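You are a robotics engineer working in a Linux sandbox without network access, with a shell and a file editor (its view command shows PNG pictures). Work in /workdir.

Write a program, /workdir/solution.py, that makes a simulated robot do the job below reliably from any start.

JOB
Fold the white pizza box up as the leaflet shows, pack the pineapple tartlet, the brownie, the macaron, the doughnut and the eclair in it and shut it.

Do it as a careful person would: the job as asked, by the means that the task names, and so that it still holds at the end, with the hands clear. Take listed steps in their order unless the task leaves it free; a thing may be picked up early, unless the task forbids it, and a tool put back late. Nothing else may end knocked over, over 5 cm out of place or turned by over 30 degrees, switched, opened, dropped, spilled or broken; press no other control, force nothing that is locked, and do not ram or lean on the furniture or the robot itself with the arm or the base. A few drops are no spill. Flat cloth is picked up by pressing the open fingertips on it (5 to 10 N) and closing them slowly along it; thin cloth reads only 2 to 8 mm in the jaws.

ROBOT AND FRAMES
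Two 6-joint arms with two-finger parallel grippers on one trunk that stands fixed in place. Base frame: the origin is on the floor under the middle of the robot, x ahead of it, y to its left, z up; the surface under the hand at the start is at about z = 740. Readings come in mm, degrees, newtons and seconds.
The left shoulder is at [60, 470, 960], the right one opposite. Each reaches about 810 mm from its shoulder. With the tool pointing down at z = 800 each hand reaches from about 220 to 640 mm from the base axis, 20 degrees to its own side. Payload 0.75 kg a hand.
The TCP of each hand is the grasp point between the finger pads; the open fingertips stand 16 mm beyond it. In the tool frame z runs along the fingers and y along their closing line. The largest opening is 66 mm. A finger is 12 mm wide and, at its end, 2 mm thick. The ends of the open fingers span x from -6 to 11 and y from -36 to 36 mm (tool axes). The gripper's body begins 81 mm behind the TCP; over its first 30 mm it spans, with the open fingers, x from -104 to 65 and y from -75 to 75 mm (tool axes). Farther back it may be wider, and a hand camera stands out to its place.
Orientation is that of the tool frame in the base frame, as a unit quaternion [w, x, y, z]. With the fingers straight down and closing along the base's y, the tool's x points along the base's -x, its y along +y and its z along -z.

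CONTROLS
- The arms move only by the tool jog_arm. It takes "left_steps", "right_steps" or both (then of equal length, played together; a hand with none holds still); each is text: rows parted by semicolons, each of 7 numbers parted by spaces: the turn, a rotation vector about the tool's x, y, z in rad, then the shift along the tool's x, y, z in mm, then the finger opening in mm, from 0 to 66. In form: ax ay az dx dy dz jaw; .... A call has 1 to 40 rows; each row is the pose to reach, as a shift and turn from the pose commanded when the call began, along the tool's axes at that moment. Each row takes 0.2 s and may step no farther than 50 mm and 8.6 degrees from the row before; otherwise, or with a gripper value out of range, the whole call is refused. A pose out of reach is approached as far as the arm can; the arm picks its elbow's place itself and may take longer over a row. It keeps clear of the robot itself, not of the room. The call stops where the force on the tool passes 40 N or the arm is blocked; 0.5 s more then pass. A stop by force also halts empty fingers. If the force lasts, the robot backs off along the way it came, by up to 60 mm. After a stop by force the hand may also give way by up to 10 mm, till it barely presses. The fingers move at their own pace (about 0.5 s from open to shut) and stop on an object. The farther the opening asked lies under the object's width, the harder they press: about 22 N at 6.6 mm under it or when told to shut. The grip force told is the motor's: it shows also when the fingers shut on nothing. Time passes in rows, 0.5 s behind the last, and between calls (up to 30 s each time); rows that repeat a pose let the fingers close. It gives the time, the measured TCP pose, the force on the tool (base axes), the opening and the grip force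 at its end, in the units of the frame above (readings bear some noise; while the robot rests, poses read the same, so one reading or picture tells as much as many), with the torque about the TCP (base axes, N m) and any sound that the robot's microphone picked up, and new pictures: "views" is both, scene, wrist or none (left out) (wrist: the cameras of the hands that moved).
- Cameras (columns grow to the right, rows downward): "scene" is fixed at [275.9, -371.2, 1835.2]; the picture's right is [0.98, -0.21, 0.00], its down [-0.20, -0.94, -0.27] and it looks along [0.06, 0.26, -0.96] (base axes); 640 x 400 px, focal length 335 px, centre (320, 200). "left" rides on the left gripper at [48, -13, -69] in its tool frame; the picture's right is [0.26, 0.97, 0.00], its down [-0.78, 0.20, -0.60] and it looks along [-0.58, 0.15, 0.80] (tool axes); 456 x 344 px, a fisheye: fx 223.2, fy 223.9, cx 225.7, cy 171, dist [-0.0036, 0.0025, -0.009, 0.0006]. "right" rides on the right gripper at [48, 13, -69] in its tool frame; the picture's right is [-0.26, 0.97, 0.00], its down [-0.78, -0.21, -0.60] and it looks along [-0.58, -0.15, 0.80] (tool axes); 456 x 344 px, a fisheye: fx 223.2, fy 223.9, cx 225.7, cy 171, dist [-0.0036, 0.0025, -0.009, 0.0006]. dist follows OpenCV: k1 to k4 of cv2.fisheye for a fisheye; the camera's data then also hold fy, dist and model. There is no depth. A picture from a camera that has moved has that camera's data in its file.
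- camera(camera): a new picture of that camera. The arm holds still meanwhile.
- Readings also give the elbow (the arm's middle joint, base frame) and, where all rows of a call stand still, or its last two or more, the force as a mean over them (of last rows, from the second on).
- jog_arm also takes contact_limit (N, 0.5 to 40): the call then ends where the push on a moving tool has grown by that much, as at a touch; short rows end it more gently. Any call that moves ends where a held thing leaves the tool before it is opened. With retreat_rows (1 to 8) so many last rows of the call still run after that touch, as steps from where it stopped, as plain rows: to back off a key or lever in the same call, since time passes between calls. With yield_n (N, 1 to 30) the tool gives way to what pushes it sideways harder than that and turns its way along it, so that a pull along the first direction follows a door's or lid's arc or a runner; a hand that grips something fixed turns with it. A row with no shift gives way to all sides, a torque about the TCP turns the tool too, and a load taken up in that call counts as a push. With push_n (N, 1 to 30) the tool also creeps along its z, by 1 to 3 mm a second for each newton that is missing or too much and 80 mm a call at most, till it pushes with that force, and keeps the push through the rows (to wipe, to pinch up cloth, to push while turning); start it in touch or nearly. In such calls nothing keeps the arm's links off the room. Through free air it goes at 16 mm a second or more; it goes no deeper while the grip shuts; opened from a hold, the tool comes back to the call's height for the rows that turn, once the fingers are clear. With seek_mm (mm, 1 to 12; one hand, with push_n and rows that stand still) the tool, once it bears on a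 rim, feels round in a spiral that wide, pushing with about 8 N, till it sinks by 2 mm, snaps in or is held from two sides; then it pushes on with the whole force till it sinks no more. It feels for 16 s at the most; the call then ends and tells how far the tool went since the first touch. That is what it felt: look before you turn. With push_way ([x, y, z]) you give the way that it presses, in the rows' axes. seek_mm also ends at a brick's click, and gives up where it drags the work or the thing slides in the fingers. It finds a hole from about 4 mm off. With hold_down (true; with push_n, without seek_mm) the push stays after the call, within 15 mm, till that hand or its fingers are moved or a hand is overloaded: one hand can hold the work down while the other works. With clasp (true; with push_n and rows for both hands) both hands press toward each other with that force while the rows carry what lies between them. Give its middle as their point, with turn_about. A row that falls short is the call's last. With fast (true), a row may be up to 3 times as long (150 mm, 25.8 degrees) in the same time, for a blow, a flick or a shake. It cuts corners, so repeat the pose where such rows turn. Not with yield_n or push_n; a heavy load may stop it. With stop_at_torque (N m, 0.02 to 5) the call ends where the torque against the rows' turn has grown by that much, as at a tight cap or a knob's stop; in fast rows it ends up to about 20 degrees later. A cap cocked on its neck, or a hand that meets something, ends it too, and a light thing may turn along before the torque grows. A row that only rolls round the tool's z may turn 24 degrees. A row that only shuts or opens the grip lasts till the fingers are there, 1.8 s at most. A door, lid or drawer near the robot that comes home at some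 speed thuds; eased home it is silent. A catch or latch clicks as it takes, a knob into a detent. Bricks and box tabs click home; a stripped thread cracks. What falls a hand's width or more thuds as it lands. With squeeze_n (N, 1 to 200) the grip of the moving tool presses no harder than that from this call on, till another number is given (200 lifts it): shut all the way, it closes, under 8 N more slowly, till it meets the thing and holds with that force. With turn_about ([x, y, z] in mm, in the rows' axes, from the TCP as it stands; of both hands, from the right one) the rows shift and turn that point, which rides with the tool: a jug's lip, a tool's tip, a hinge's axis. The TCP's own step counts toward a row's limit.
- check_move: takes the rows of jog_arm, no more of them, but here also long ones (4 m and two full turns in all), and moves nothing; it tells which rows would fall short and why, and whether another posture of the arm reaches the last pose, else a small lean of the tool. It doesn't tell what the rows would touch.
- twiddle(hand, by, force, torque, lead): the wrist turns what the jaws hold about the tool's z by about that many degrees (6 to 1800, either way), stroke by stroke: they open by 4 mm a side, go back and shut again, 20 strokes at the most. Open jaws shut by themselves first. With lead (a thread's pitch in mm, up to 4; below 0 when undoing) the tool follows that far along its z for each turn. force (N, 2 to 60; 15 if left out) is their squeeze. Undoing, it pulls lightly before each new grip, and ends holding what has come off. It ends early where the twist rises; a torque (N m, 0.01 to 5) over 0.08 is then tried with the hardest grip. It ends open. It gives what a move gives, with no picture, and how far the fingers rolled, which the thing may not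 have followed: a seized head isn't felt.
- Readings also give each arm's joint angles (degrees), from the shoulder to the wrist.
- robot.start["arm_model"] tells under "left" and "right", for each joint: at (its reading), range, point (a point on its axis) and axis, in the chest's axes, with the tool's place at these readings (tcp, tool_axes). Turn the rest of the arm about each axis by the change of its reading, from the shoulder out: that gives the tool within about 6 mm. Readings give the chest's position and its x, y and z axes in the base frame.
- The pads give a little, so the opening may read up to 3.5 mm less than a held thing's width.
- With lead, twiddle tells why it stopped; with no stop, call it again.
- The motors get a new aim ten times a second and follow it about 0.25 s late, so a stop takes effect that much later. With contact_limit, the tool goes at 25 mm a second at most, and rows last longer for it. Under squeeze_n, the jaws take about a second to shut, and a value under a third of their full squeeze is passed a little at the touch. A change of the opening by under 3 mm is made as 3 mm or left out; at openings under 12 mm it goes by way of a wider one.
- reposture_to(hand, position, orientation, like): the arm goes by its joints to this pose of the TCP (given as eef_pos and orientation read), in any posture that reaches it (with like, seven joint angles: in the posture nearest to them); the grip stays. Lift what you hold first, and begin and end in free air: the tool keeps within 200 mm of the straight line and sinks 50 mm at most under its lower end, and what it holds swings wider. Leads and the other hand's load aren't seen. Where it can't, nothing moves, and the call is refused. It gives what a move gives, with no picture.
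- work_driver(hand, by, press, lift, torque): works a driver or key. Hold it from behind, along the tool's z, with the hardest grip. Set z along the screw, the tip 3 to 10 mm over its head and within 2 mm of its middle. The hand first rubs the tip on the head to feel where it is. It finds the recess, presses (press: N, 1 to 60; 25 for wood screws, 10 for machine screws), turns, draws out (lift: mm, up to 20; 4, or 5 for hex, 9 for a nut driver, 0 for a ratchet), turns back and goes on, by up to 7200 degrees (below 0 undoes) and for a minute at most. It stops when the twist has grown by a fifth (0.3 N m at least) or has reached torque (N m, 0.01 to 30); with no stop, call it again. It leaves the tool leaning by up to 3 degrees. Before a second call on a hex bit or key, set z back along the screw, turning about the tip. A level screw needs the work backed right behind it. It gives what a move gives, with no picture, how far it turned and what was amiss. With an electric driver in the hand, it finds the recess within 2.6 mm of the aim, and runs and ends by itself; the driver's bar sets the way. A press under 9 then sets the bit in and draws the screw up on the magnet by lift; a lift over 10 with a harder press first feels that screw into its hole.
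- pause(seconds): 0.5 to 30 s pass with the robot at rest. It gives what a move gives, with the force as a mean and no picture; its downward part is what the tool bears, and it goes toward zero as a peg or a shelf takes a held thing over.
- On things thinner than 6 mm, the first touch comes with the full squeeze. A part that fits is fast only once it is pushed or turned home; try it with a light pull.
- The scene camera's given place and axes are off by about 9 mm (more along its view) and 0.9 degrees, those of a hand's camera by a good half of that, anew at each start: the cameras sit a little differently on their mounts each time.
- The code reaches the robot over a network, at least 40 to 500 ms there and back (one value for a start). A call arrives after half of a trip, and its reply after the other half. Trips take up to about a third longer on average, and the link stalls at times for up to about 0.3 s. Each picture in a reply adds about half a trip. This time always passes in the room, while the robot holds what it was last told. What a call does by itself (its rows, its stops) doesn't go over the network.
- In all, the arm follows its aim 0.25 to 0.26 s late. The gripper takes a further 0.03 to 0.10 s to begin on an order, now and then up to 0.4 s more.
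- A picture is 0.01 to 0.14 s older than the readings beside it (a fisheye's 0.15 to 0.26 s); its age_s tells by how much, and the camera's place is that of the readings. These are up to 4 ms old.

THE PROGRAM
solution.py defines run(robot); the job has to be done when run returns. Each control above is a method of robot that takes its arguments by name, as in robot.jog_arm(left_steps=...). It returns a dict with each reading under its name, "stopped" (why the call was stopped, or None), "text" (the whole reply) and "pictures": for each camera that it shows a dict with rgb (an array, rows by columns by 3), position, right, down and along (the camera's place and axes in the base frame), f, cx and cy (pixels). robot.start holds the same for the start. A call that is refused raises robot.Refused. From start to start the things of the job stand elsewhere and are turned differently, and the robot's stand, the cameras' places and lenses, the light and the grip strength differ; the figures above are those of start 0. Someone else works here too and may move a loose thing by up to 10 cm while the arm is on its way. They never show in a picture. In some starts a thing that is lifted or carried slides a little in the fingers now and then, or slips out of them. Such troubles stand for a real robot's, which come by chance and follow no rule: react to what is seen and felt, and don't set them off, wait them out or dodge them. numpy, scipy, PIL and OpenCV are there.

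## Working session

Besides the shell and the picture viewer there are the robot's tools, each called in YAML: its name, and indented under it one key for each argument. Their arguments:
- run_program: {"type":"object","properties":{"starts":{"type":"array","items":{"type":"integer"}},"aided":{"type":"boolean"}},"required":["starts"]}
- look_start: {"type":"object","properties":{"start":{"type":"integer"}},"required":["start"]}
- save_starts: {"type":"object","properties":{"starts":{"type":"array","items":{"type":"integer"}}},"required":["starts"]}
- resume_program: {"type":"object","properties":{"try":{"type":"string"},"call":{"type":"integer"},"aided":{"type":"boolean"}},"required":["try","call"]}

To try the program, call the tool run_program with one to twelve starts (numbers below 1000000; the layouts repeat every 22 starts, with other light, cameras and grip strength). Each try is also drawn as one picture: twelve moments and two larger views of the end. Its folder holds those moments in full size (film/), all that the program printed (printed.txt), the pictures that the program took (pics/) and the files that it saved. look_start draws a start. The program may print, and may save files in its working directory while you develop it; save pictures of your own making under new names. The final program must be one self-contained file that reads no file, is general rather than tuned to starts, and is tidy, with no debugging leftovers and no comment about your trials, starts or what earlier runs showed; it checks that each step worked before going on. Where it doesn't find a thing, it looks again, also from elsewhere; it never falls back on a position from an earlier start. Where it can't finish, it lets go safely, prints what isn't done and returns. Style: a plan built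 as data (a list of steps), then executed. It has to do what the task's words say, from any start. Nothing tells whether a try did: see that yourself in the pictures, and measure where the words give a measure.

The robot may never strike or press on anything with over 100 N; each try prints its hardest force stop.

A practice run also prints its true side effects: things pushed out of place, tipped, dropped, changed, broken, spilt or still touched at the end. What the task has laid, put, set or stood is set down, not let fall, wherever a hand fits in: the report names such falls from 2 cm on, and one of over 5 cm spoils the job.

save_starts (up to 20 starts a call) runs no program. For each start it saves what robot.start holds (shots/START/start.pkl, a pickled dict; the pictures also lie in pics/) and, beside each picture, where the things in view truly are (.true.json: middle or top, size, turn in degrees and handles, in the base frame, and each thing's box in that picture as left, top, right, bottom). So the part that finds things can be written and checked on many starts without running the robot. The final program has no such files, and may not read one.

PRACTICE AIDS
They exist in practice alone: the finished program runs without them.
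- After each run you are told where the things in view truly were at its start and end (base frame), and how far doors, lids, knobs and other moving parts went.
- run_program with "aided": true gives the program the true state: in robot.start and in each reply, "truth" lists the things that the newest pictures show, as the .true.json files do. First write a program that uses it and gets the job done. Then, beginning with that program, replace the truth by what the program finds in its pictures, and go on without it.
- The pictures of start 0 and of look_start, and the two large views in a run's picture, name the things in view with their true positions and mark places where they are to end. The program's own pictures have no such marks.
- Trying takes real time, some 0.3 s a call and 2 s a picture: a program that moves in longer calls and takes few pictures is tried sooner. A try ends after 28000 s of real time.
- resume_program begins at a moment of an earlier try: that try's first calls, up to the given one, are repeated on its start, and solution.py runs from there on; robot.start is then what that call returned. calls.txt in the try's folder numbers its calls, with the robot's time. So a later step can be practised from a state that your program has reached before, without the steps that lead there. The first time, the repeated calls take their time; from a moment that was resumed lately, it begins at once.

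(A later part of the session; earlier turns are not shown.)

```bash
cd /workdir && cat src/kin.py src/cam.py src/box.py src/fit.py
```

```text
import numpy as np
from scipy.spatial.transform import Rotation as Rot

def rx(a):
    c, s = np.cos(np.radians(a)), np.sin(np.radians(a)); return np.array([[1, 0, 0], [0, c, -s], [0, s, c]])
def ry(a):
    c, s = np.cos(np.radians(a)), np.sin(np.radians(a)); return np.array([[c, 0, s], [0, 1, 0], [-s, 0, c]])
def rz(a):
    c, s = np.cos(np.radians(a)), np.sin(np.radians(a)); return np.array([[c, -s, 0], [s, c, 0], [0, 0, 1]])
def qmat(q): return Rot.from_quat([q[1],q[2],q[3],q[0]]).as_matrix()
def matq(R):
    q=Rot.from_matrix(R).as_quat(); return [float(q[3]),float(q[0]),float(q[1]),float(q[2])]
def rotvec(R): return Rot.from_matrix(R).as_rotvec()
def rotmat(w): return Rot.from_rotvec(w).as_matrix()
def unit(v):
    v=np.asarray(v,float); return v/np.linalg.norm(v)
DOWN=np.diag([-1.,1,-1])
FLANGE=np.array([[0,0,1.],[0,1,0],[-1,0,0]])
UPPER,FORE,HAND,CRANK=305.94,300.0,199.8,11.31
LIM=np.array([[-175,175],[-104,70],[2,178],[-175,175],[-105,126],[-175,175.]])
def shoulder(side): return np.array([60,470. if side=='left' else -470.,960])
def mirror(side): return np.array([-1,1,1,-1,1,-1.]) if side=='left' else np.ones(6)
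def fk(side,q,full=False):
    q=np.asarray(q)*mirror(side)
    S=shoulder(side); R1=rz(q[0])
    E=S+R1@ry(q[1]+CRANK)@[0,0,UPPER]
    R3=R1@ry(q[1]+q[2]-90); W=E+R3@[FORE,0,0]
    R4=R3@rx(q[3]); R5=R4@ry(q[4]); R=R5@rx(q[5])@FLANGE
    p=W+R[:,2]*HAND
    if full:
        ax=np.array([[0,0,1.],R1[:,1],R1[:,1],R3[:,0],R4[:,1],R5[:,0]])*mirror(side)[:,None]
        return p,R,np.array([S,S,E,W,W,W]),ax
    return p,R
def jac(side,q):
    p,R,pts,ax=fk(side,q,True)
    return np.vstack([np.cross(ax,p-pts).T,ax.T])
def ik(side,p,R,near=None):
    d=np.asarray(p)-R[:,2]*HAND-shoulder(side)
    q1=np.degrees(np.arctan2(d[1],d[0])); r=np.hypot(d[0],d[1]); D=np.hypot(r,d[2])
    c=(UPPER**2+D*D-FORE**2)/(2*UPPER*D)
    if abs(c)>=1: return None
    a=np.arctan2(r,d[2])-np.arccos(c)
    phi=np.degrees(np.arctan2(-(d[2]-UPPER*np.cos(a)),r-UPPER*np.sin(a)))
    q2=np.degrees(a)-CRANK; q3=phi+90-q2
    M=(rz(q1)@ry(phi)).T@R@FLANGE.T
    q5=np.degrees(np.arccos(np.clip(M[0,0],-1,1)))
    q4=np.degrees(np.arctan2(M[1,0],-M[2,0])); q6=np.degrees(np.arctan2(M[0,1],M[0,2]))
    q=np.array([q1,q2,q3,q4,q5,q6])*mirror(side)
    if near is not None:
        alt=q+[0,0,0,180,0,180]; alt[4]=-alt[4]
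        c=[x+360*np.round((near-x)/360) for x in (q,alt)]
        q=min(c,key=lambda x:np.abs(x-near).sum())
    return q
import cv2
class Cam:
    """A picture with its camera: R's columns are the picture's right, down and the view direction."""
    def __init__(s,d):
        s.rgb=d.get('rgb'); s.p=np.array(d['position'],float)
        U,_,V=np.linalg.svd(np.array([d['right'],d['down'],d['along']],float).T); s.R=U@V
        s.f=np.array([d['f'],d.get('fy',d['f'])]); s.c=np.array([d['cx'],d['cy']])
        s.fish=d.get('model')=='fisheye'; s.k=np.array(d.get('dist',[0,0,0,0]),float)
    def local(s,X):
        if not s.fish: return X[...,:2]/np.maximum(X[...,2:],1e-6)*s.f+s.c
        r=np.hypot(X[...,0],X[...,1])+1e-9; t=np.arctan2(r,X[...,2]); t2=np.minimum(t,1.3)**2
        td=t*(1+t2*(s.k[0]+t2*(s.k[1]+t2*(s.k[2]+t2*s.k[3]))))
        return X[...,:2]*(td/r)[...,None]*s.f+s.c
    def project(s,P): return s.local((np.asarray(P,float)-s.p)@s.R)
    def ray_local(s,uv):
        m=(np.asarray(uv,float)-s.c)/s.f
        if not s.fish:
            v=np.concatenate([m,np.ones_like(m[...,:1])],-1); return v/np.linalg.norm(v,axis=-1,keepdims=True)
        td=np.linalg.norm(m,axis=-1)+1e-9; t=td.copy()
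        for _ in range(5):
            t2=t*t; t=td/(1+t2*(s.k[0]+t2*(s.k[1]+t2*(s.k[2]+t2*s.k[3]))))
        return np.concatenate([m*(np.sin(t)/td)[...,None],np.cos(t)[...,None]],-1)
    def ray(s,uv): return s.ray_local(uv)@s.R.T
    def ground(s,uv,z):
        r=s.ray(uv); return s.p+r*((z-s.p[2])/r[...,2])[...,None]
TABLE,CARD=740.0,2.8
def _panels():
    P={}
    def add(name,parent,at,out,poly,free):
        out=np.array([*out,0.]); P[name]=dict(parent=parent,at=np.array([*at,0.]),out=out,axis=np.cross(out,[0,0,1.]),
              poly=np.array([[*p,0.] for p in poly]),free=free)
    add('base',None,(0,0),(0,1),[(-101.6,-106.6),(101.6,-106.6),(101.6,106.6),(-101.6,106.6)],[])
    add('front','base',(0,106.6),(0,1),[(-101.6,106.6),(101.6,106.6),(101.6,157.6),(-101.6,157.6)],[1,3])
    add('top','front',(0,157.6),(0,1),[(-98.5,157.6),(98.5,157.6),(98.5,164.4),(-98.5,164.4)],[])
    add('inner','top',(0,164.4),(0,1),[(-98.5,164.4),(98.5,164.4),(96.4,213.1),(-96.4,213.1)],[1,2,3])
    add('back','base',(0,-106.6),(0,-1),[(-101.6,-106.6),(101.6,-106.6),(101.6,-157.7),(-101.6,-157.7)],[1,3])
    add('lid','back',(0,-157.7),(0,-1),[(-97,-157.7),(97,-157.7),(97,-361.3),(-97,-361.3)],[])
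    add('lip','lid',(0,-361.3),(0,-1),[(-93,-361.3),(93,-361.3),(81,-405),(-81,-405)],[1,2,3])
    for n,s in (('N',-1),('F',1)):
        m=lambda pts:[(s*u,v) for u,v in pts]
        add('side'+n,'base',(s*101.6,0),(s,0),m([(101.6,-103.3),(101.6,103.3),(152.8,103.3),(152.8,-103.3)]),[2])
        add('fear'+n,'side'+n,(s*127.7,103.3),(0,1),m([(103.5,103.3),(150.9,103.3),(150.9,143),(141.6,162.9),(103.5,162.9)]),[1,2,3,4])
        add('bear'+n,'side'+n,(s*127.7,-103.3),(0,-1),m([(103.5,-103.3),(151.2,-103.3),(151.2,-141.5),(142,-161.2),(103.5,-161.2)]),[1,2,3,4])
        add('wing'+n,'lid',(s*97,-260),(s,0),m([(97,-355.5),(97,-162),(113,-171),(129,-188.5),(140.8,-212),(140.8,-338.5)]),[1,2,3,4,5])
    return P
PANELS=_panels()
HINGES=[n for n in PANELS if n!='base']
def frames(pose,angles):
    """Rotation and shift of each panel, from the flat blank's coordinates to the base frame."""
    F={'base':(rz(pose[2]),np.array([pose[0],pose[1],TABLE+CARD/2]))}
    for n in HINGES:
        p=PANELS[n]; R0,t0=F[p['parent']]; R=rotmat(p['axis']*np.radians(angles.get(n,0.)))
        F[n]=(R0@R,t0+R0@(p['at']-R@p['at']))
    return F
from scipy import ndimage
NAMES=list(PANELS)
def _marks():
    """Short pieces of the blank's edges, creases and slots: (panel, middle, half-length vector, outward, kind)."""
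    M=[]
    def line(name,a,b,out,kind,step=14.):
        a,b=np.array(a,float),np.array(b,float); n=max(1,int(round(np.linalg.norm(b-a)/step)))
        for k in range(n): M.append((NAMES.index(name),a+(b-a)*(k+.5)/n,(b-a)/n/2,out,kind))
    for name,p in PANELS.items():
        poly=p['poly']
        for i,(a,b) in enumerate(zip(poly,np.roll(poly,-1,0))):
            out=unit(np.cross(b-a,[0,0,1.])); out=out*np.sign(out@(a-poly.mean(0)))
            if i in p['free']: line(name,a,b,out,0)
            elif i==0 and name not in ('base','top','inner'): line(name,a,b,out,1,20.)
    for s in (-1,1): line('base',(s*39,100,0),(s*74,100,0),np.array([0,1.,0]),2,12.)
    M=[m for m in M if not (NAMES[m[0]] in ('inner','front') and 35<abs(m[1][0])<78)]
    for s in (-1,1): line('inner',(s*42,216.1,0),(s*71,216.1,0),np.array([0,1.,0]),0)
    return [np.array(x) for x in zip(*M)]
M_PANEL,M_AT,M_HALF,M_OUT,M_KIND=_marks()
def stacked(F): return np.array([F[n][0] for n in NAMES]),np.array([F[n][1] for n in NAMES])
def hidden(F,eye,P,own=None,grow=1.5,slack=4.):
    """Which of the points P lie behind a panel, seen from eye."""
    out=np.zeros(len(P),bool)
    for k,n in enumerate(NAMES):
        R,t=F[n]; e=R.T@(eye-t); Q=(P-t)@R
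        with np.errstate(divide='ignore',invalid='ignore'): s=e[2]/(e[2]-Q[:,2])
        s=np.nan_to_num(s,posinf=9,neginf=9)
        hit=(s>0)&(s<1)&(np.abs(Q[:,2])>CARD/2+.3)&((1-s)*np.linalg.norm(Q-e,axis=1)>slack)
        X=e+(Q-e)*s[:,None]; poly=PANELS[n]['poly']; c=poly.mean(0)
        for a,b in zip(poly,np.roll(poly,-1,0)):
            m=unit([a[1]-b[1],b[0]-a[0],0]); m=m*np.sign(m@(a-c)); hit&=(X-a)@m<grow
        if own is not None: hit&=own!=k
        out|=hit
    return out
def prepare(cam):
    if hasattr(cam,'lum'): return
    g=cam.rgb.astype(np.float32); cam.lum=cv2.GaussianBlur(np.log(.75*g[...,0]+.25*g[...,2]+8),(0,0),.7)
    v=cv2.GaussianBlur(g.max(2),(0,0),1.); top=np.percentile(v,90)
    dark=cv2.morphologyEx((v<.36*top).astype(np.uint8),cv2.MORPH_OPEN,np.ones((5,5),np.uint8))
    dark[:2]=dark[-2:]=1; dark[:,:2]=dark[:,-2:]=1
    cam.clear=cv2.distanceTransform(1-dark,cv2.DIST_L2,3)
def sample(img,uv):
    uv=uv.astype(np.float32); flat=uv.reshape(uv.shape[0],-1,2)
    return cv2.remap(img,flat[...,0],flat[...,1],cv2.INTER_LINEAR,borderMode=cv2.BORDER_CONSTANT).reshape(uv.shape[:-1])
def match(cam,pose,angles,reach,skip=()):
    """For each visible mark the best edges within reach (px) across it. Gives panel, point, pixel, normal, offsets, scores."""
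    prepare(cam); F=frames(pose,angles); Rs,ts=stacked(F); R,t=Rs[M_PANEL],ts[M_PANEL]
    eye=np.einsum('nji,nj->ni',R,cam.p-t)-M_AT; face=np.sign(eye[:,2]); rim=np.sign((eye*M_OUT).sum(1))
    fold=np.array([abs(angles.get(n,0.)) for n in NAMES])[M_PANEL]
    at=M_AT.copy(); at[:,2]=CARD/2*np.where(M_KIND==0,-face*rim,face)
    bent=(M_KIND==1)&(fold>25); at[bent]-=(M_OUT*(face*CARD/2*np.tan(np.radians(np.minimum(fold,90)/2)))[:,None])[bent]
    world=lambda X:np.einsum('nij,nj->ni',R,X)+t
    P=world(at); uv=cam.project(P); half=(cam.project(world(at+M_HALF))-cam.project(world(at-M_HALF)))/2
    size=np.linalg.norm(half,axis=1); nrm=half[:,::-1]*[1,-1]/(size[:,None]+1e-9)
    side=((cam.project(world(at+M_OUT))-uv)*nrm).sum(1); nrm*=np.sign(side)[:,None]
    ok=((P-cam.p)@cam.R[:,2]>15)&(size>1.2)&(sample(cam.clear,uv[:,None])[:,0]>2)&~np.isin(M_PANEL,[NAMES.index(n) for n in skip])
    ok&=np.abs(eye[:,2])>.12*np.linalg.norm(eye,axis=1)
    ok[ok]=~hidden(F,cam.p,P[ok],M_PANEL[ok])
    i=np.flatnonzero(ok)
    if not len(i): return None
    rays=cam.ray(uv[i]+nrm[i]*5); beyond=cam.p+rays*np.clip((TABLE-5-cam.p[2])/np.minimum(rays[:,2],-1e-3),0,2000)[:,None]
    on_card=hidden(F,cam.p,beyond,M_PANEL[i],0,0)
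    pad=7; off=np.arange(-reach-pad,reach+pad+1.)
    grid=uv[i,None,None]+nrm[i,None,None]*off[None,:,None,None]+half[i,None,None]*np.linspace(-.85,.85,7)[None,None,:,None]
    prof=sample(cam.lum,grid).mean(2); free=sample(cam.clear,grid).min(2)
    step=-ndimage.gaussian_filter1d(prof,1.,axis=1,order=1)*3.
    wide=np.clip(np.abs(side[i])*1.6,1.,3.)
    ridge=np.array([ndimage.gaussian_filter1d(p,w,order=2)*w*w*3 for p,w in zip(prof,wide)])
    kind=M_KIND[i]; high=P[i,2]>TABLE+7
    slit=(kind==0)&on_card&~high
    score=np.where(((kind==0)&~on_card&~high)[:,None],step,np.abs(step))
    lines=((kind==1)&~bent[i])|(kind==2)
    score=np.where(lines[:,None],ridge*np.where(kind==1,3.,.7)[:,None],score)
    score[slit]=0; score[free<3.5]=0
    mid=score[:,pad:-pad]; lo,hi=score[:,pad-1:-pad-1],score[:,pad+1:score.shape[1]-pad+1]
    peak=np.where((mid>=lo)&(mid>hi)&(mid>.035)&(free[:,pad-1:-pad-1]>=3.5)&(free[:,pad+1:score.shape[1]-pad+1]>=3.5),mid,0)
    best=np.argsort(-peak,axis=1)[:,:3]; take=lambda a:np.take_along_axis(a,best,1)
    shift=best-reach+np.clip(.5*(take(lo)-take(hi))/(take(lo)-2*take(mid)+take(hi)-1e-9),-.5,.5)
    keep=~slit&(free[:,pad+reach]>=3.5)
    return dict(mark=i[keep],panel=M_PANEL[i][keep],at=at[i][keep],uv=uv[i][keep],nrm=nrm[i][keep],shift=shift[keep],
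                score=np.minimum(take(peak),.25)[keep]/.25,trust=np.where(kind==1,.5,1.)[keep])
def across(cam,F,m):
    Rs,ts=stacked(F); P=np.einsum('nij,nj->ni',Rs[m['panel']],m['at'])+ts[m['panel']]
    return ((cam.project(P)-m['uv'])*m['nrm']).sum(1)
def adjust(model,x0,cov,reaches,x=None,skip=()):
    """Fits the numbers x, of which model(x) makes (cameras, box pose, hinge angles), to the cameras' pictures."""
    x=np.array(x0 if x is None else x,float); info=np.linalg.inv(cov)
    for reach in reaches:
        cams,pose,angles=model(x); ms=[match(c,pose,angles,reach,skip) for c in cams]
        if not any(m and len(m['at']) for m in ms): return np.array(x0,float),cov,[None]*len(cams)
        def offsets(y):
            cams,pose,angles=model(y); F=frames(pose,angles)
            return np.concatenate([across(c,F,m) for c,m in zip(cams,ms) if m])
        cat=lambda k:np.concatenate([m[k] for m in ms if m])
        shift,score,trust=cat('shift'),cat('score'),cat('trust')
        r0=offsets(x); J=np.array([(offsets(x+.02*e)-r0)/.02 for e in np.eye(len(x))]).T
        d=np.zeros(len(x))
        for sigma in np.geomspace(max(reach*.6,1.),max(reach*.2,.8),6):
            err=shift-(r0+J@d)[:,None]; like=score*np.exp(-.5*(err/sigma)**2)
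            w=like/(like.sum(1,keepdims=True)+.12); total=w.sum(1); target=(w*shift).sum(1)/(total+1e-9)
            W=total*trust/max(sigma,1.2)**2; H=J.T@(J*W[:,None])+info
            d=np.linalg.solve(H,J.T@(W*(target-r0))-info@(x-x0))
        x=x+d
    k=0
    for m in ms:
        if m: n=len(m['at']); m['weight']=total[k:k+n]; m['seen']=target[k:k+n]; m['miss']=(target-r0-J@d)[k:k+n]; k+=n
    return x,np.linalg.inv(H),ms
def moved(cam,shift,turn):
    c=Cam.__new__(Cam); c.__dict__.update(cam.__dict__); c.p=cam.p+shift; c.R=rotmat(np.radians(turn))@cam.R; return c

def finger_marks(width):
    """Points on the fingers' outline as the hand's camera sees it, with their tangents and a point inside (tool axes)."""
    lines=[((7.89,2.43,15.56),(.206,.423,-1),np.linspace(4,38,8)),((-1.75,.17,15.37),(-.357,.098,-1),np.linspace(4,45,8)),
           ((7.89,.17,15.56),(-9.64,0,-.2),np.linspace(.25,.75,3))]
    out=[]
    for s in (-1,1):
        m=np.array([1,s,1])
        out+=[((np.array(a)+t*np.array(b)+[0,width/2,0])*m,np.array(b)*m,np.array([2,width/2+3,0])*m) for a,b,ts in lines for t in ts]
    return [np.array(x) for x in zip(*out)]
```

```bash
cd /workdir && cat src/world.py src/arm.py
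```

```text
def nominal_mount(s):
    U,_,V=np.linalg.svd(np.array([[.2564*s,.9665,0],[-.7757,.2061*s,-.5965],[-.5767,.1525*s,.8026]]).T)
    return np.array([48,-12.7*s,-69.3]),U@V
MOUNT={'left':nominal_mount(1),'right':nominal_mount(-1)}
def joint_readings(side,o):
    q=np.delete(o[side+'_joint angles'],2); p,R=fk(side,q); J=jac(side,q)[:3]*np.pi/180
    return q+np.linalg.lstsq(J,np.array(o[side+'_eef_pos'])-p,rcond=None)[0]
class World:
    """What is known of the arms' errors, the cameras' mounts and the box, as a mean and a covariance."""
    PART={'left':slice(0,15),'right':slice(15,30),'scene':slice(30,36)}
    BOX=slice(36,39+len(HINGES))
    def __init__(s):
        arm=[1,.7,.7,2.5,2.5,2.5]+[4,4,3]+[5,5,5,.5,.5,.5]
        s.x=np.zeros(s.BOX.stop); s.P=np.diag(np.array(arm+arm+[7,7,10,.7,.7,.7]+[20,20,5]+[.3]*len(HINGES))**2.)
    @property
    def pose(s): return s.x[36:39].copy()
    @property
    def angles(s): return dict(zip(HINGES,s.x[39:]))
    def spread(s,name): i=39+HINGES.index(name); return np.sqrt(s.P[i,i])
    def reset(s,i,value,spread):
        s.x[i]=value; s.P[i,:]=0; s.P[:,i]=0; s.P[i,i]=spread**2
    def expect(s,spread=10.,**angles):
        for n,a in angles.items(): s.reset(39+HINGES.index(n),a,spread)
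    def loosen(s,mm=3.,deg=1.5,hinges=2.):
        i=np.arange(s.BOX.start,s.BOX.stop); s.P[i,i]+=np.array([mm,mm,deg]+[hinges]*len(HINGES))**2
    def tool(s,side,q,x=None):
        c=(s.x if x is None else x)[s.PART[side]]; p,R=fk(side,q+c[:6]); return p+c[6:9],R
    def solve(s,side,p,R,near=None):
        c=s.x[s.PART[side]]; q=ik(side,p-c[6:9],R,near); return None if q is None else q-c[:6]
    def camera(s,name,cam,q,x):
        c=x[s.PART[name]]
        if name=='scene': return moved(cam,c[:3],c[3:])
        p,R=s.tool(name,q,x); out=moved(cam,0,np.zeros(3)); at,axes=MOUNT[name]
        out.p=p+R@(at+c[9:12]); out.R=R@rotmat(np.radians(c[12:]))@axes
        return out
    def see_fingers(s,side,cam,width):
        own=moved(cam,0,np.zeros(3)); own.p,own.R=MOUNT[side]
        i=np.arange(len(s.x))[s.PART[side]][9:]; P,T,S=finger_marks(width); grey=cam.rgb.astype(np.float32).mean(2)
        m=s.x[i].copy(); info=np.linalg.inv(s.P[np.ix_(i,i)]); at=lambda m:moved(own,m[:3],m[3:]).project
        for reach in (22,10,4,2):
            uv=at(m)(P); n=(at(m)(P+.1*T)-uv)[:,::-1]*[1,-1]; n/=np.linalg.norm(n,axis=1)[:,None]
            n*=np.sign(((uv-at(m)(S))*n).sum(1))[:,None]
            off=np.arange(-reach-4,reach+4.01,.25); prof=sample(grey,uv[:,None]+n[:,None]*off[None,:,None])
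            rise=ndimage.gaussian_filter1d(prof,3,axis=1,order=1)[:,16:-16]*(prof[:,4:-28]<.45*np.percentile(grey,90))
            r=off[16:-16][rise.argmax(1)]; J=np.array([((at(m+.02*e)(P)-uv)*n).sum(1)/.02 for e in np.eye(6)]).T; d=np.zeros(6)
            for sigma in np.geomspace(reach,max(reach/5,.5),5):
                w=(rise.max(1)>2)/(1+((r-J@d)/sigma)**2)**2; H=J.T@(J*w[:,None])/max(sigma,1.)**2+info
                d=np.linalg.solve(H,J.T@(w*r)/max(sigma,1.)**2-info@(m-s.x[i]))
            m+=d
        if w.mean()>.5: s.condition(np.eye(len(s.x))[i],s.P[np.ix_(i,i)],m-s.x[i],np.linalg.inv(H))
        return w.mean()
    def condition(s,A,S,change,C):
        K=s.P@A.T@np.linalg.inv(S); s.x=s.x+K@change; s.P=s.P-K@(S-C)@K.T; s.P=(s.P+s.P.T)/2
    def see(s,shots,reaches=(12,7,4,3),skip=(),keep=True):
        """shots: (camera's name, Cam, joint readings). Brings the knowledge in line with the pictures."""
        for n,c,q in shots: prepare(c)
        cams=[s.camera(n,c,q,s.x) for n,c,q in shots]; k=6*len(cams)
        A=np.zeros((k+3+len(HINGES),len(s.x))); A[k:,s.BOX]=np.eye(3+len(HINGES))
        for j,(n,c,q) in enumerate(shots):
            for i in np.arange(len(s.x))[s.PART[n]]:
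                y=s.x.copy(); y[i]+=.05; d=s.camera(n,c,q,y)
                A[6*j:6*j+6,i]=np.r_[d.p-cams[j].p,np.degrees(rotvec(d.R@cams[j].R.T))]/.05
        S=A@s.P@A.T+np.diag(np.r_[np.tile([.6]*3+[.15]*3,len(cams)),np.full(3+len(HINGES),.01)]**2)
        y0=np.r_[np.zeros(k),s.x[s.BOX]]
        model=lambda y:([moved(c,y[6*j:6*j+3],y[6*j+3:6*j+6]) for j,c in enumerate(cams)],y[k:k+3],dict(zip(HINGES,y[k+3:])))
        y,C,ms=adjust(model,y0,S,reaches,skip=skip)
        if keep: s.condition(A,S,y-y0,C)
        return model(y)[0],ms
STIFF=np.array([2.7,4.6,4.6,1.8,6.,1.])
def gravity2(side,q):
    p,R,pts,ax=fk(side,q,True)
    ms=[(0.8,pts[1]+(pts[2]-pts[1])*.68),(0.79,pts[2]+(pts[3]-pts[2])*.37),(0.42,pts[3]-(pts[3]-pts[2])*.17),(0.115,pts[3]+R[:,2]*47),(0.75,pts[3]+R[:,2]*110)]
    return sum(ax[1]@np.cross((c-pts[1])/1000,[0,0,-9.81*m]) for m,c in ms)
def play(side,q):
    g=gravity2(side,q)
    return np.array([0,.13+.16*g,.17,0,.08,0]),np.array([.13,.67+.06*g,.37,.14,.22,.17])
class Trouble(Exception): pass
class Way:
    """A waypoint: a fingertip's place, the tool's axes, the opening, which tip (0 between both, or +-1), a force to exert."""
    def __init__(s,at,R,jaw=0.,finger=0,force=(0,0,0),speed=120.,rest=0,free=False):
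        s.at=np.array(at,float); s.R=R; s.jaw=jaw; s.finger=finger; s.force=np.array(force,float); s.speed=speed; s.rest=rest; s.free=free
    def but(s,**kw):
        w=Way(s.at,s.R); w.__dict__.update(s.__dict__); w.rest=0; w.free=False; w.__dict__.update({k:np.array(v,float) if k in ('at','force') else v for k,v in kw.items()}); return w
    def plus(s,d,**kw): return s.but(at=s.at+d,**kw)
    def tip(s): return np.array([3.,s.finger*(s.jaw/2+.5),15.6])
    def tcp(s): return s.at-s.R@s.tip()
def blend(a,b,t):
    mix=lambda u,v:u+(v-u)*t
    return Way(mix(a.at,b.at),a.R@rotmat(rotvec(a.R.T@b.R)*t),mix(a.jaw,b.jaw),mix(a.finger,b.finger),mix(a.force,b.force))
class Arm:
    def __init__(s,side,world,o):
        s.side=side; s.world=world; s.read(o); s.cmd=s.q.copy(); s.aim=s.q.copy(); s.goal=s.q.copy(); s.dir=np.zeros(6); s.jaw=s.width; s.force=np.zeros(3); s.finger=0
    def read(s,o):
        s.width=o[s.side+'_width']; s.felt=np.array(o[s.side+'_ft_force']); s.grip=o[s.side+'_finger_force']
        s.q=joint_readings(s.side,o)
    def way(s,q=None,finger=None):
        p,R=s.world.tool(s.side,s.goal if q is None else q); w=Way(p,R,s.jaw,s.finger if finger is None else finger,s.force); w.at=p+R@w.tip(); return w
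    def here(s,finger=None): return s.way(s.q,finger)
    def joints(s,w,near=None):
        q=s.world.solve(s.side,w.tcp(),w.R,near)
        if q is None or q[2]<27 or np.any(q<LIM[:,0]+2) or np.any(q>LIM[:,1]-2): raise Trouble(f'{s.side} hand cannot reach {np.round(w.at)} {q}')
        return q
    def leg(s,a,qa,b,n):
        """n steps from a to b as (joints, joints with the force's share, opening)."""
        out=[]; q=qa; qb=s.joints(b) if b.free else None
        for k in range(1,n+1):
            w=blend(a,b,k/n); q=qa+(qb-qa)*k/n if b.free else s.joints(w,q)
            p,R=fk(s.side,q); wrench=np.r_[w.force/1000,np.cross(R@w.tip(),w.force)/1000]
            out.append((q,q+jac(s.side,q).T@wrench/STIFF,w.jaw))
        return out
    def count(s,a,qa,b):
        n=max(np.linalg.norm(b.at-a.at)/(b.speed*.2),np.degrees(np.linalg.norm(rotvec(a.R.T@b.R)))/6.5,np.linalg.norm(b.force-a.force)/2,abs(b.jaw-a.jaw)/25,1)
        n=int(np.ceil(n))
        while True:
            poses=[fk(s.side,q) for q in [qa]+[x[0] for x in s.leg(a,qa,b,n)]]
            worst=max(max(np.linalg.norm(p1-p0)/26,np.degrees(np.linalg.norm(rotvec(R0.T@R1)))/6.6) for (p0,R0),(p1,R1) in zip(poses,poses[1:]))
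            if worst<=1: return n
            n=int(np.ceil(n*worst))
    def rows(s,steps):
        p0,R0=fk(s.side,s.cmd); out=[]; pl,Rl=p0,R0
        for goal,aim,jaw in steps:
            d=aim-s.aim; s.dir=np.where(np.abs(d)>0.02,np.sign(d),s.dir); s.aim,s.goal,s.jaw=aim,goal,jaw
            middle,half=play(s.side,goal); want=aim-middle+half*s.dir; p,R=fk(s.side,want)
            over=max(np.linalg.norm(p-pl)/48,np.degrees(np.linalg.norm(rotvec(Rl.T@R)))/8.3,1)
            s.cmd=s.cmd+(want-s.cmd)/over; pl,Rl=fk(s.side,s.cmd)
            out.append([*rotvec(R0.T@Rl),*(R0.T@(pl-p0)),min(max(jaw,0),66)])
        return '; '.join(' '.join('%.5f'%x for x in r) for r in out)
class Rig:
    def __init__(s,robot):
        s.robot=robot; s.world=World(); s.last=robot.start; s.arm={k:Arm(k,s.world,robot.start) for k in ('left','right')}
    def got(s,o):
        s.last=o
        for a in s.arm.values(): a.read(o)
        if o['stopped']: print('STOP',o['stopped'])
        return o
    def sync(s,side):
        a=s.arm[side]; p,R=fk(side,a.q); s.got(s.robot.reposture_to(hand=side,position=[float(x) for x in p],orientation=matq(R)))
        a.cmd=ik(side,p,R,a.q); a.aim=a.q.copy(); a.goal=a.q.copy()
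    def move(s,views='none',options={},**paths):
        paths={k:v if isinstance(v,list) else [v] for k,v in paths.items()}
        steps={k:[] for k in paths}; now={k:(s.arm[k].way(),s.arm[k].goal) for k in paths}
        for i in range(max(map(len,paths.values()))):
            nxt={k:v[i] if i<len(v) and v[i] is not None else now[k][0].but() for k,v in paths.items()}
            n=max(s.arm[k].count(*now[k],nxt[k]) for k in paths); rest=max(w.rest for w in nxt.values())
            for k in paths:
                leg=s.arm[k].leg(*now[k],nxt[k],n); steps[k]+=leg+leg[-1:]*rest; now[k]=(nxt[k],leg[-1][0])
        total=len(steps[k])
        for k in paths: s.arm[k].force=now[k][0].force; s.arm[k].finger=now[k][0].finger
        for i in range(0,total,40):
            rows={k+'_steps':s.arm[k].rows(v[i:i+40]) for k,v in steps.items()}
            o=s.got(s.robot.jog_arm(views=views if i+40>=total else 'none',**rows,**options))
        return o
    def shots(s,*names):
        out=[]
        for n in names:
            o=s.robot.camera(camera=n); out.append((n,Cam(o['pictures'][n]),s.arm[n].q.copy() if n in s.arm else None))
            if 'truth' in o: s.truth=o['truth']
        return out
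def aimed(heading,tilt,roll=0.):
    """Tool axes: fingers tilted from straight down toward the heading; at roll 0 the small camera is on the underside."""
    return rz(heading)@ry(-tilt)@DOWN@rz(roll)
```

```bash
cd /workdir && cat src/hand.py src/dbg.py src/e3.py src/e6.py dev.py
```

```text
from scipy.spatial import ConvexHull
from functools import lru_cache
def block(x,y,z): return np.array([(a,b,c) for a in x for b in y for c in z],float)
class Solid:
    """A convex body: its faces, and points along its edges."""
    def __init__(s,corners,step=6.):
        h=ConvexHull(corners); s.faces=np.unique(h.equations.round(5),axis=0)
        on=np.abs(corners@s.faces[:,:3].T+s.faces[:,3])<.02
        s.points=np.vstack([np.linspace(corners[i],corners[j],2+int(np.linalg.norm(corners[i]-corners[j])/step))
                            for i in h.vertices for j in h.vertices if i<j and (on[i]&on[j]).sum()>1])
        s.middle=corners.mean(0); s.size=np.linalg.norm(corners-s.middle,axis=1).max()
def gap(A,B,far=40.):
    """The least distance between two lists of (solid, rotation, shift), with the pair's numbers."""
    best=(far,None,None)
    for i,a in enumerate(A):
        for j,b in enumerate(B):
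            if np.linalg.norm(a[1]@a[0].middle+a[2]-b[1]@b[0].middle-b[2])>a[0].size+b[0].size+best[0]: continue
            for (s,R,t),(s2,R2,t2) in ((a,b),(b,a)):
                d=(((s.points@R.T+t-t2)@R2)@s2.faces[:,:3].T+s2.faces[:,3]).max(1).min()
                if d<best[0]: best=(d,i,j)
    return best
FINGER=np.vstack([block((-1.8,7.8),(0,2.4),(15.6,)),block((-22,20),(5.5,27),(-42,)),block((-22,20),(8,38),(-81,))])
FINGERS=[Solid(FINGER,3.),Solid(FINGER*[1,-1,1],3.)]
PALM=[Solid(block((-28,28),(-75,75),(-112,-81))),Solid(block((-34,34),(-34,34),(-225,-112)),12.),Solid(block((-112,-30),(-23,23),(-140,-96))),Solid(block((28,65),(-28,28),(-100,-60)))]
FOREARM=Solid(block((0,300),(-32,32),(-30,30)),12.)
PARTS=['finger+','finger-','rail','wrist','mount','camera','forearm']
def hand_solids(p,R,jaw): return [(f,R,p+R[:,1]*s*jaw/2) for f,s in zip(FINGERS,(1,-1))]+[(s,R,p) for s in PALM]
def arm_solids(world,side,q,jaw):
    c=world.x[world.PART[side]]; p,R,pts,ax=fk(side,q+c[:6],True); x=unit(pts[3]-pts[2])
    return hand_solids(p+c[6:9],R,jaw)+[(FOREARM,np.array([x,ax[2],np.cross(x,ax[2])]).T,pts[2]+c[6:9])]
SLABS={n:Solid(np.vstack([p['poly']+[0,0,z] for z in (-CARD/2,CARD/2)]),4.) for n,p in PANELS.items()}
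def box_solids(pose,angles,names=NAMES):
    F=frames(pose,angles); return [(SLABS[n],*F[n]) for n in names]
PLATFORM=[(Solid(block((-100,170),(-610,610),(790,833)),10.),np.eye(3),np.zeros(3))]
import pickle,os
np.set_printoptions(precision=1,suppress=True,linewidth=170)
TN={'right side':'sideN','left side':'sideF','right front ear':'fearN','left front ear':'fearF','right back ear':'bearN','left back ear':'bearF','front wall':'front','wall top':'top','inner wall':'inner','back wall':'back','right lid wing':'wingN','left lid wing':'wingF'}
def true_state(o):
    T=o.get('truth') or []
    if isinstance(T,dict): T=T['things']
    out={}
    for t in T:
        n=t['name'].replace('white pizza box','').strip()
        if n=='': out['pose']=[*t['centre'],(t['yaw']%360)-180,t.get('tilt')]
        elif 'now' in t: out[TN.get(n,n)]=t['now']
    return out
def say(rig,tag='',arms='lr',frame=None):
    o=rig.last; T=true_state(o); f=frame or (lambda p:p)
    T=' '.join(f'{k}={v}' for k,v in T.items() if k=='pose' or abs(v)>1.5)
    print(tag,'t',o['t'],*[f"| {k[0]} {f(a.here().at)} off {f(a.here().at)-f(a.way().at)} Fz {a.felt[2]} w {a.width}" for k,a in rig.arm.items() if k[0] in arms],T,*[l for l in o['text'].split('\n') if 'sound' in l.lower() or 'click' in l or 'heard' in l])
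import glob
class Counted:
    def __init__(s,robot,n=0): s.robot=robot; s.n=n
    def __getattr__(s,k):
        v=getattr(s.robot,k)
        if k in ('start','Refused'): return v
        def call(**kw):
            o=v(**kw); s.n+=1; return o
        return call
def save(rig,tag=''):
    d={k:v for k,v in rig.__dict__.items() if k not in ('robot','last','truth')}
    pickle.dump(dict(x=rig.world.x,P=rig.world.P,arms={k:{n:v for n,v in a.__dict__.items() if n!='world'} for k,a in rig.arm.items()},notes=getattr(rig,'notes',{})),open(f'st{rig.robot.n}.pkl','wb'))
    print('saved',rig.robot.n,tag)
def restore(rig,d):
    rig.world.x,rig.world.P=d['x'],d['P']; rig.notes=d.get('notes',{})
    for k,v in d['arms'].items(): rig.arm[k].__dict__.update(v)
def resumed(robot,run,call):
    path=glob.glob(f'/workdir/runs/{run:03d}_*')[0]+f'/st{call}.pkl'
    rig=Rig(Counted(robot,call)); restore(rig,pickle.load(open(path,'rb'))); rig.got(robot.start); return rig
def clearance(rig,ways):
    """ways: side -> Way. Prints the gaps between the hands and to the platform."""
    S={k:arm_solids(rig.world,k,rig.arm[k].joints(w),w.jaw) for k,w in ways.items()}
    out=[(k,round(d),PARTS[i]) for k in S for d,i,j in [gap(S[k],PLATFORM)] if i is not None]
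    if len(S)==2:
        d,i,j=gap(S['left'],S['right'])
        if i is not None: out.append((round(d),PARTS[i],PARTS[j]))
    return out
_got=Rig.got
def _logged(s,o):
    _got(s,o)
    with open('log.txt','a') as f:
        for k,a in s.arm.items(): f.write(' '.join(map(str,[o['t'],int(k=='left'),*a.q,*a.cmd,*a.felt,*o[k+'_torque']]))+'\n')
    return o
Rig.got=_logged
def run(robot):
    rig=Rig(robot); W=rig.world; L,R=rig.arm['left'],rig.arm['right']
    T=true_state(robot.start); print(T); W.x[36:39]=T['pose'][0],T['pose'][1],T['pose'][3]
    for k in ('left','right'):
        print(W.see_fingers(k,Cam(robot.start['pictures'][k]),rig.arm[k].width),W.x[W.PART[k]])
    for k in rig.arm: rig.sync(k)
    c=np.r_[W.pose[:2],0]
    looks=[((-70,190,850),-50,25,0,66,(-70,-260,850),40,10,0,66),
           ((30,160,830),-60,30,80,40,(40,-170,830),60,25,-80,40),
           ((-60,130,820),-40,10,-30,66,(-60,-190,820),50,5,20,66)]
    for a,h,t,r,j,a2,h2,t2,r2,j2 in looks:
        o=rig.move(views='wrist',left=Way(c+a,aimed(h,t,r),j,free=True,rest=2),right=Way(c+a2,aimed(h2,t2,r2),j2,free=True,rest=2))
        for k in rig.arm:
            cam=Cam(o['pictures'][k]); a=rig.arm[k]; f=W.see_fingers(k,cam,a.width)
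            cams,ms=W.see([(k,cam,a.q)],(24,14,8,4,3)); print(k,f,len(ms[0]['weight']),ms[0]['weight'].mean(),W.x[W.PART[k]],W.pose)
    print(np.sqrt(np.diag(W.P)))
    say(rig); print(o.keys()); save(rig,'s1'); print(os.getcwd(),os.listdir('.'),os.path.exists('/workdir/dev.py'))
def run(robot):
    rig=resumed(robot,6,5); robot=rig.robot; W=rig.world; L,R=rig.arm['left'],rig.arm['right']
    B=lambda u,v,z:np.r_[W.pose[:2],TABLE]+rz(W.pose[2])@[u,v,z]
    inv=lambda p:rz(-W.pose[2])@(p-np.r_[W.pose[:2],TABLE])
    f=np.sign(aimed(0,10,-90)[2,1]); off=W.pose-[426,-47,-4]
    def follow(): T=true_state(rig.last)['pose']; W.x[36:39]=off+[T[0],T[1],T[3]]
    def shut(ways,n=2,jaw=0.,**kw):
        steps=[]; a,q=L.way(),L.goal
        for way in ways: steps+=L.leg(a,q,way,n); a,q=way,steps[-1][0]
        rig.got(robot.jog_arm(left_steps=L.rows([(a,b,jaw) for a,b,c in steps]),**kw)); L.jaw=way.jaw; L.finger=way.finger; L.force=way.force
    def tell(tag):
        o=rig.last; follow(); p,Rt=W.tool('left',L.q); tip=lambda s:inv(p+Rt@[3,s*f*(L.width/2+.2),15.6]); T=true_state(o); a=T.get('sideN',0)
        print(tag,'in',tip(1),'out',tip(-1),'w',L.width,'g',L.grip,'F',L.felt,'tq',np.round(o['left_torque'][1]*100),a,'corner %.1f'%(51.2*np.sin(np.radians(a))),T['pose'][:2])
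    rig.move(right=Way([330,-330,880],aimed(30,20,0),66,free=True),left=Way(B(-122,70,60),aimed(-4,0,-90),66,free=True))
    for k,(N,side,lean) in enumerate(((6,0,3),(6,-15,3),(10,-15,3))):
        rig.move(left=[L.way().but(force=(0,0,0)),L.way().plus([0,0,20],force=(0,0,0)),L.way().plus([0,0,20],force=(0,0,0),jaw=66)]); follow()
        Rb=rz(W.pose[2]); Rw=lambda a:Rb@ry(a)@rx(side)@aimed(0,lean,-90)
        z=abs(np.sin(np.radians(side)))*4.8
        w=Way(B(-122,70,1.4+z),Rw(0),66,0)
        rig.move(left=[w.plus([0,0,15]),w.but(speed=30),w.but(force=(0,0,-14),rest=2)])
        tell(f'N{N} side{side} lean {lean}')
        shut([L.way()],7,squeeze_n=N); tell('shut')
        L.jaw=L.width; w=L.way(finger=f).but(force=(0,0,-14))
        for a in (3,7,12,18,24,32,40)[:5 if side==0 else 9]:
            shut([w.but(R=Rw(a))],3); tell(a)
            if true_state(rig.last)['sideN']<a/2-1: break
        else:
            shut([w.but(R=Rw(a))],3,66.); tell('open')
            rig.move(left=w.plus([20,0,50],force=(0,0,0),jaw=66)); tell('away'); save(rig); return
import sys,json,pickle,glob,os
import numpy as np, cv2
from PIL import Image, ImageDraw
np.set_printoptions(precision=2,suppress=True,linewidth=170)
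def use(*names,g=None):
    for n in names: exec(compile(open(f'/workdir/src/{n}.py').read(),n,'exec'),g)
use('kin','cam',g=globals())
def pic(path):
    d=json.load(open(path.replace('.png','')+'.json')); d['rgb']=np.array(Image.open(path.replace('.png','')+'.png').convert('RGB')); return d
def load(path): return Cam(pic(path))
def sheet(ims,cols,out='/workdir/v/a.png',scale=1.0):
    ims=[cv2.resize(i,None,fx=scale,fy=scale,interpolation=cv2.INTER_CUBIC if scale>1 else cv2.INTER_AREA) if scale!=1 else i for i in ims]
    h=max(i.shape[0] for i in ims); w=max(i.shape[1] for i in ims)
    W=np.zeros((h*((len(ims)+cols-1)//cols),w*cols,3),np.uint8)
    for k,i in enumerate(ims): W[h*(k//cols):h*(k//cols)+i.shape[0],w*(k%cols):w*(k%cols)+i.shape[1]]=i
    Image.fromarray(W).save(out)
def rundir(n): return glob.glob(f'/workdir/runs/{int(n):03d}_*')[0]
def truth(i):
    T={}
    for c in ['scene','left','right']:
        for t in json.load(open(f'/workdir/shots/{i}/pics/000_{c}.true.json'))['things']: T[t['name'].replace('white pizza ','')]=t
    return T
def rectify(cam,c,yaw,z=742.5,ur=(-180,180),vr=(-440,250),s=2.):
    v,u=np.meshgrid(np.arange(vr[1],vr[0],-1/s),np.arange(ur[1],ur[0],-1/s))
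    P=np.stack([u,v,0*u],-1)@rz(yaw).T+[c[0],c[1],z]
    uv=cam.project(P).astype(np.float32)
    return cv2.remap(cam.rgb,uv[...,0],uv[...,1],cv2.INTER_CUBIC)
use('box',g=globals())
def draw(cam,pose,angles={},scale=2,names=None,col=(255,0,0)):
    im=cv2.resize(cam.rgb,None,fx=scale,fy=scale,interpolation=cv2.INTER_CUBIC)
    F=frames(pose,angles)
    for n,p in PANELS.items():
        if names and n not in names: continue
        R,t=F[n]; poly=p['poly']
        for a,b in zip(poly,np.roll(poly,-1,0)):
            P=np.linspace(a,b,max(2,int(np.linalg.norm(a-b)/5)))@R.T+t
            ok=((P-cam.p)@cam.R[:,2])>5
            for x,y in (cam.project(P[ok])+.5)*scale-.5:
                if abs(x)<5000 and abs(y)<5000: cv2.circle(im,(int(round(x)),int(round(y))),1,col,-1)
    return im
use('fit','world','arm','hand','dbg',g=globals()); np.set_printoptions(precision=2)
def drawm(cam,m,scale=2):
    im=cv2.resize(cam.rgb,None,fx=scale,fy=scale,interpolation=cv2.INTER_CUBIC)
    if m is None: return im
    for uv,n,w,s,ms in zip(m['uv'],m['nrm'],m['weight'],m['seen'],m['miss']):
        x,y=((uv+n*(s-ms if w>.05 else 0))+.5)*scale-.5
        cv2.circle(im,(int(round(x)),int(round(y))),2,(0,200,0) if w>.5 else (255,0,0),-1)
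    return im
def show(run,sel=None,cols=3,scale=1.0,crop=None,pat='*'):
    fs=sorted(glob.glob(rundir(run)+f'/pics/{pat}.png')); fs=[f for f in fs if not os.path.basename(f).startswith('000')]
    if sel is not None: fs=[fs[i] for i in sel] if not isinstance(sel,slice) else fs[sel]
    ims=[]
    for f in fs:
        im=np.array(Image.open(f).convert('RGB'))
        if crop: im=im[crop[1]:crop[3],crop[0]:crop[2]]
        im=cv2.resize(im,None,fx=scale,fy=scale,interpolation=cv2.INTER_CUBIC); cv2.putText(im,os.path.basename(f)[:-4],(4,16),0,.55,(255,255,0),2); ims.append(im)
    sheet(ims,cols)
class Fake:
    def __init__(s,start=0): s.start=pickle.load(open(f'/workdir/shots/{start}/start.pkl','rb'))
def fake(run=None,call=None):
    rig=Rig(Fake())
    if run: restore(rig,pickle.load(open(rundir(run)+f'/st{call}.pkl','rb')))
    return rig
```

View /workdir/start0/pics/000_scene.png

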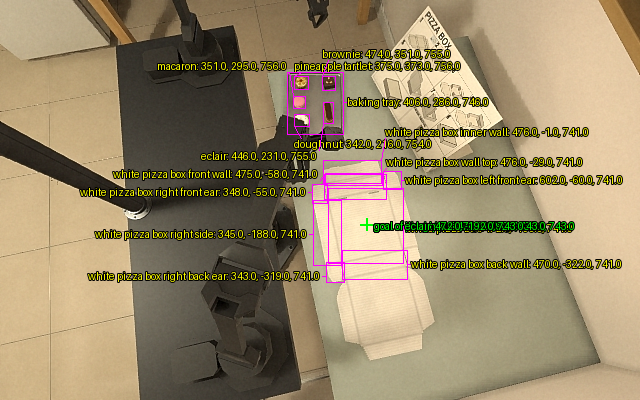

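```bash
cd /workdir && ls runs | tail -5 && ls runs/020_start10 runs/020_start10/film && cat runs/020_start10/printed.txt && cat shots/0/pics/000_scene.true.json | head -c 5000
```

```text
016_start10
017_start10
018_start10
019_start10
020_start10
runs/020_start10:
calls.txt
film
film.png
log.txt
pics
printed.txt
solution.py
st32.pkl

runs/020_start10/film:
00_0s.png
01_6s.png
02_16s.png
03_31s.png
04_37s.png
05_43s.png
06_50s.png
07_56s.png
08_62s.png
09_74s.png
10_80s.png
11_83s.png
N6 side0 lean 3 in [-88.4  72.5   2.3] out [-153.5   72.6   -1.3] w 64.8 g 0.1 F [  7.6 -10.6  18. ] tq 77.0 -0.1 corner -0.1 [426.0, -48.0]
shut in [-95.5  72.5   1.7] out [-153.5   72.6   -1.2] w 57.7 g 4.4 F [ 2.  -4.5 18.2] tq 32.0 0.0 corner 0.0 [426.0, -48.0]
3 in [-95.7  72.1   1.6] out [-153.5   72.3    1.7] w 57.4 g 3.8 F [-6.9 11.  16.8] tq -73.0 3.3 corner 2.9 [426.0, -48.0]
7 in [-95.6  72.3   2. ] out [-152.8   72.6    6.6] w 57.0 g 7.0 F [-6.2  6.7 15. ] tq -78.0 8.5 corner 7.6 [426.0, -48.0]
12 in [-95.5  72.6   2.1] out [-152.2   72.8   11.1] w 57.0 g 5.9 F [-8.4 10.7 14.8] tq -88.0 13.4 corner 11.9 [426.0, -48.0]
18 in [-96.2  71.2   2.4] out [-134.    71.4   12.7] w 38.8 g 0.1 F [ 2.1  0.2 12.1] tq -13.0 0.1 corner 0.1 [421.0, -45.0]
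N6 side-15 lean 3 in [-89.9  71.3   4. ] out [-156.    70.2    0.7] w 65.8 g 0.0 F [ 4.8 -5.7 20.9] tq 83.0 0.1 corner 0.1 [427.0, -47.0]
shut in [-93.7  71.2   3.3] out [-153.8   70.4    0.5] w 59.8 g 4.3 F [-0.9 -0.6 21. ] tq 50.0 0.1 corner 0.1 [425.0, -47.0]
3 in [-94.   71.2   3.1] out [-153.9   70.6    3.5] w 59.5 g 4.1 F [-6.9  7.7 16.1] tq -78.0 3.6 corner 3.2 [425.0, -47.0]
7 in [-94.   71.2   3.1] out [-153.4   70.7    7.5] w 59.1 g 6.4 F [-8.   8.9 16.6] tq -83.0 8.1 corner 7.2 [425.0, -47.0]
12 in [-93.9  71.2   3.3] out [-152.3   70.7   12.7] w 58.8 g 5.6 F [-9.6  9.2 15.9] tq -92.0 13.8 corner 12.2 [425.0, -47.0]
18 in [-94.3  72.1   3.4] out [-128.    72.3   12.7] w 34.6 g 0.1 F [ 0.   2.1 11.3] tq 3.0 0.0 corner 0.0 [420.0, -44.0]
N10 side-15 lean 3 in [-88.8  72.3   3.5] out [-154.9   71.2    0.3] w 65.8 g 0.2 F [ 5.2 -6.2 18.9] tq 77.0 0.1 corner 0.1 [427.0, -48.0]
shut in [-97.5  71.3   3.2] out [-153.9   71.3    0.5] w 56.0 g 7.7 F [-1.1  0.1 20.9] tq 14.0 0.1 corner 0.1 [426.0, -48.0]
3 in [-97.5  71.    3. ] out [-153.5   71.     3.2] w 55.6 g 8.9 F [-10.3   9.8  16.4] tq -69.0 3.3 corner 2.9 [426.0, -48.0]
7 in [-97.3  71.    3. ] out [-153.1   71.     7.1] w 55.6 g 9.0 F [-9.6 10.3 16.8] tq -79.0 7.7 corner 6.9 [426.0, -48.0]
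12 in [-97.   71.3   3.3] out [-152.    71.2   12.3] w 55.3 g 7.3 F [-8.6  9.  16.6] tq -85.0 13.5 corner 12.0 [426.0, -48.0]
18 in [-96.9  71.2   3.5] out [-150.2   71.3   18. ] w 54.9 g 9.2 F [-9.3  9.4 16.2] tq -89.0 20.1 corner 17.6 [426.0, -48.0]
24 in [-97.4  71.2   3.5] out [-147.9   71.4   23.4] w 53.9 g 8.0 F [-10.1   9.6  16. ] tq -64.0 26.8 corner 23.1 [426.0, -48.0]
32 in [-99.7  72.8   3.6] out [-143.4   73.6   28.7] w 50.0 g 6.6 F [-12.8  12.5  15.8] tq -51.0 33.7 corner 28.4 [426.0, -48.0]
40 in [-102.5   72.8    3.9] out [-140.5   73.5   33.2] w 47.6 g 9.4 F [-13.8  11.   15.2] tq -58.0 39.5 corner 32.6 [428.0, -48.0]
open in [-103.    72.1    3.6] out [-154.5   72.6   43.6] w 64.8 g 0.1 F [-1.9  1.2  5.3] tq -11.0 15.3 corner 13.5 [433.0, -52.0]
away in [-84.7  71.   58.3] out [-150.8   69.    54.7] w 65.8 g 0.0 F [  9.  -11.4  -4.4] tq 20.0 15.3 corner 13.5 [437.0, -49.0]
saved 32 
{"time_s": 0.0, "things": [{"name": "white pizza box", "centre": [472.0, -190.0, 741.0], "size": [203.0, 213.0, 3.0], "yaw": 179.0, "tilt": 0, "foot_top_z": [740.0, 743.0], "box": [328, 188, 403, 263]}, {"name": "pineapple tartlet", "centre": [375.0, 373.0, 756.0], "size": [49.0, 49.0, 25.0], "yaw": 167.0, "tilt": 0, "foot_top_z": [744.0, 769.0], "box": [294, 76, 308, 89]}, {"name": "white pizza box inside", "top": [472.0, -192.0, 743.0], "size": [176.0, 176.0], "yaw": 179.0}, {"name": "brownie", "centre": [474.0, 351.0, 755.0], "size": [40.0, 40.0, 22.0], "yaw": 179.0, "tilt": 0, "foot_top_z": [744.0, 766.0], "box": [322, 76, 335, 90]}, {"name": "macaron", "centre": [351.0, 295.0, 756.0], "size": [42.0, 42.0, 24.0], "yaw": 167.0, "tilt": 0, "foot_top_z": [744.0, 768.0], "box": [293, 96, 305, 108]}, {"name": "doughnut", "centre": [342.0, 216.0, 754.0], "size": [56.0, 56.0, 21.0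], "yaw": 167.0, "tilt": 0, "foot_top_z": [744.0, 765.0], "box": [294, 114, 309, 126]}, {"name": "eclair", "centre": [446.0, 231.0, 755.0], "size": [28.0, 80.0, 22.0], "yaw": 175.0, "tilt": 0, "foot_top_z": [744.0, 766.0], "box": [323, 102, 333, 123]}, {"name": "white pizza box right front ear", "centre": [348.0, -55.0, 741.0], "handles": [[353.0, -33.0, 741.0]], "moves": "turns", "axis": [1.0, -0.02, 0.0], "pivot": [347.0, -85.0, 741.0], "now": -0.0, "shut_open": [90.0, 0.0], "box": [312, 184, 327, 203]}, {"name": "baking tray", "centre": [406.0, 286.0, 746.0], "size": [200.0, 250.0, 12.0], "yaw": 167.0, "tilt": 0, "foot_top_z": [740.0, 752.0], "box": [287, 72, 343, 134]}, {"name": "white pizza box right side", "centre": [345.0, -188.0, 741.0], "moves": "turns", "axis": [0.02, 1.0, 0.0], "pivot": [371.0, -188.0, 741.0], "now": 0.0, "shut_open": [90.0, 0.0], "box": [313, 200, 341, 265]}, {"name": "white pizza box front wall", "centre": [475.0, -58.0, 741.0], "moves": "turns", "axis": [1.0, -0.02, 0.0], "pivot": [475.0, -84.0, 741.0], "now": -0.0, "shut_open": [90.0, 0.0], "box": [324, 174, 386, 199]}, {"name": "white pizza box wall top", "centre": [476.0, -29.0, 741.0], "moves": "turns", "axis": [1.0, -0.02, 0.0], "pivot": [476.0, -33.0, 741.0], "now": -0.0, "shut_open": [90.0, 0.0], "box": [325, 173, 382, 185]}, {"name": "white pizza box inner wall", "centre": [476.0, -1.0, 741.0], "handles": [[476.0, 16.0, 741.0]], "moves": "turns", "axis": [1.0, -0.02, 0.0], "pivot": [476.0, -26.0, 741.0], "now": 0.0, "shut_open": [90.0, 0.0], "box": [323, 160, 381, 183]}, {"name": "white pizza box right back ear", "centre": [343.0, -319.0, 741.0], "handles": [[347.0, -341.0, 741.0]], "moves": "turns", "axis": [-1.0, 0.02, 0.0], "pivot": [343.0, -291.0, 741.0], "now": 0.0, "shut_open":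 [90.0, 0.0], "box": [326, 262, 344, 282]}, {"name": "white pizza box left front ear", "centre": [602.0, -60.0, 741.0], "handles": [[592.0, -37.0, 741.0]], "moves": "turns", "axis": [1.0, -0.02, 0.0], "pivot": [602.0, -89.0, 741.0], "now": -0.0, "shut_open": [90.0, 0.0], "box": [383, 171, 401, 189]}, {"name": "white pizza box back wall", "centre": [470.0, -322.0, 741.0], "moves": "turns", "axis": [-1.0, 0.02, 0.0], "pivot": [470.0, -297.0, 741.0], "now": -0.0, "shut_open": [90.0, 0.0], "box": [342, 250, 407, 279]}]}
```

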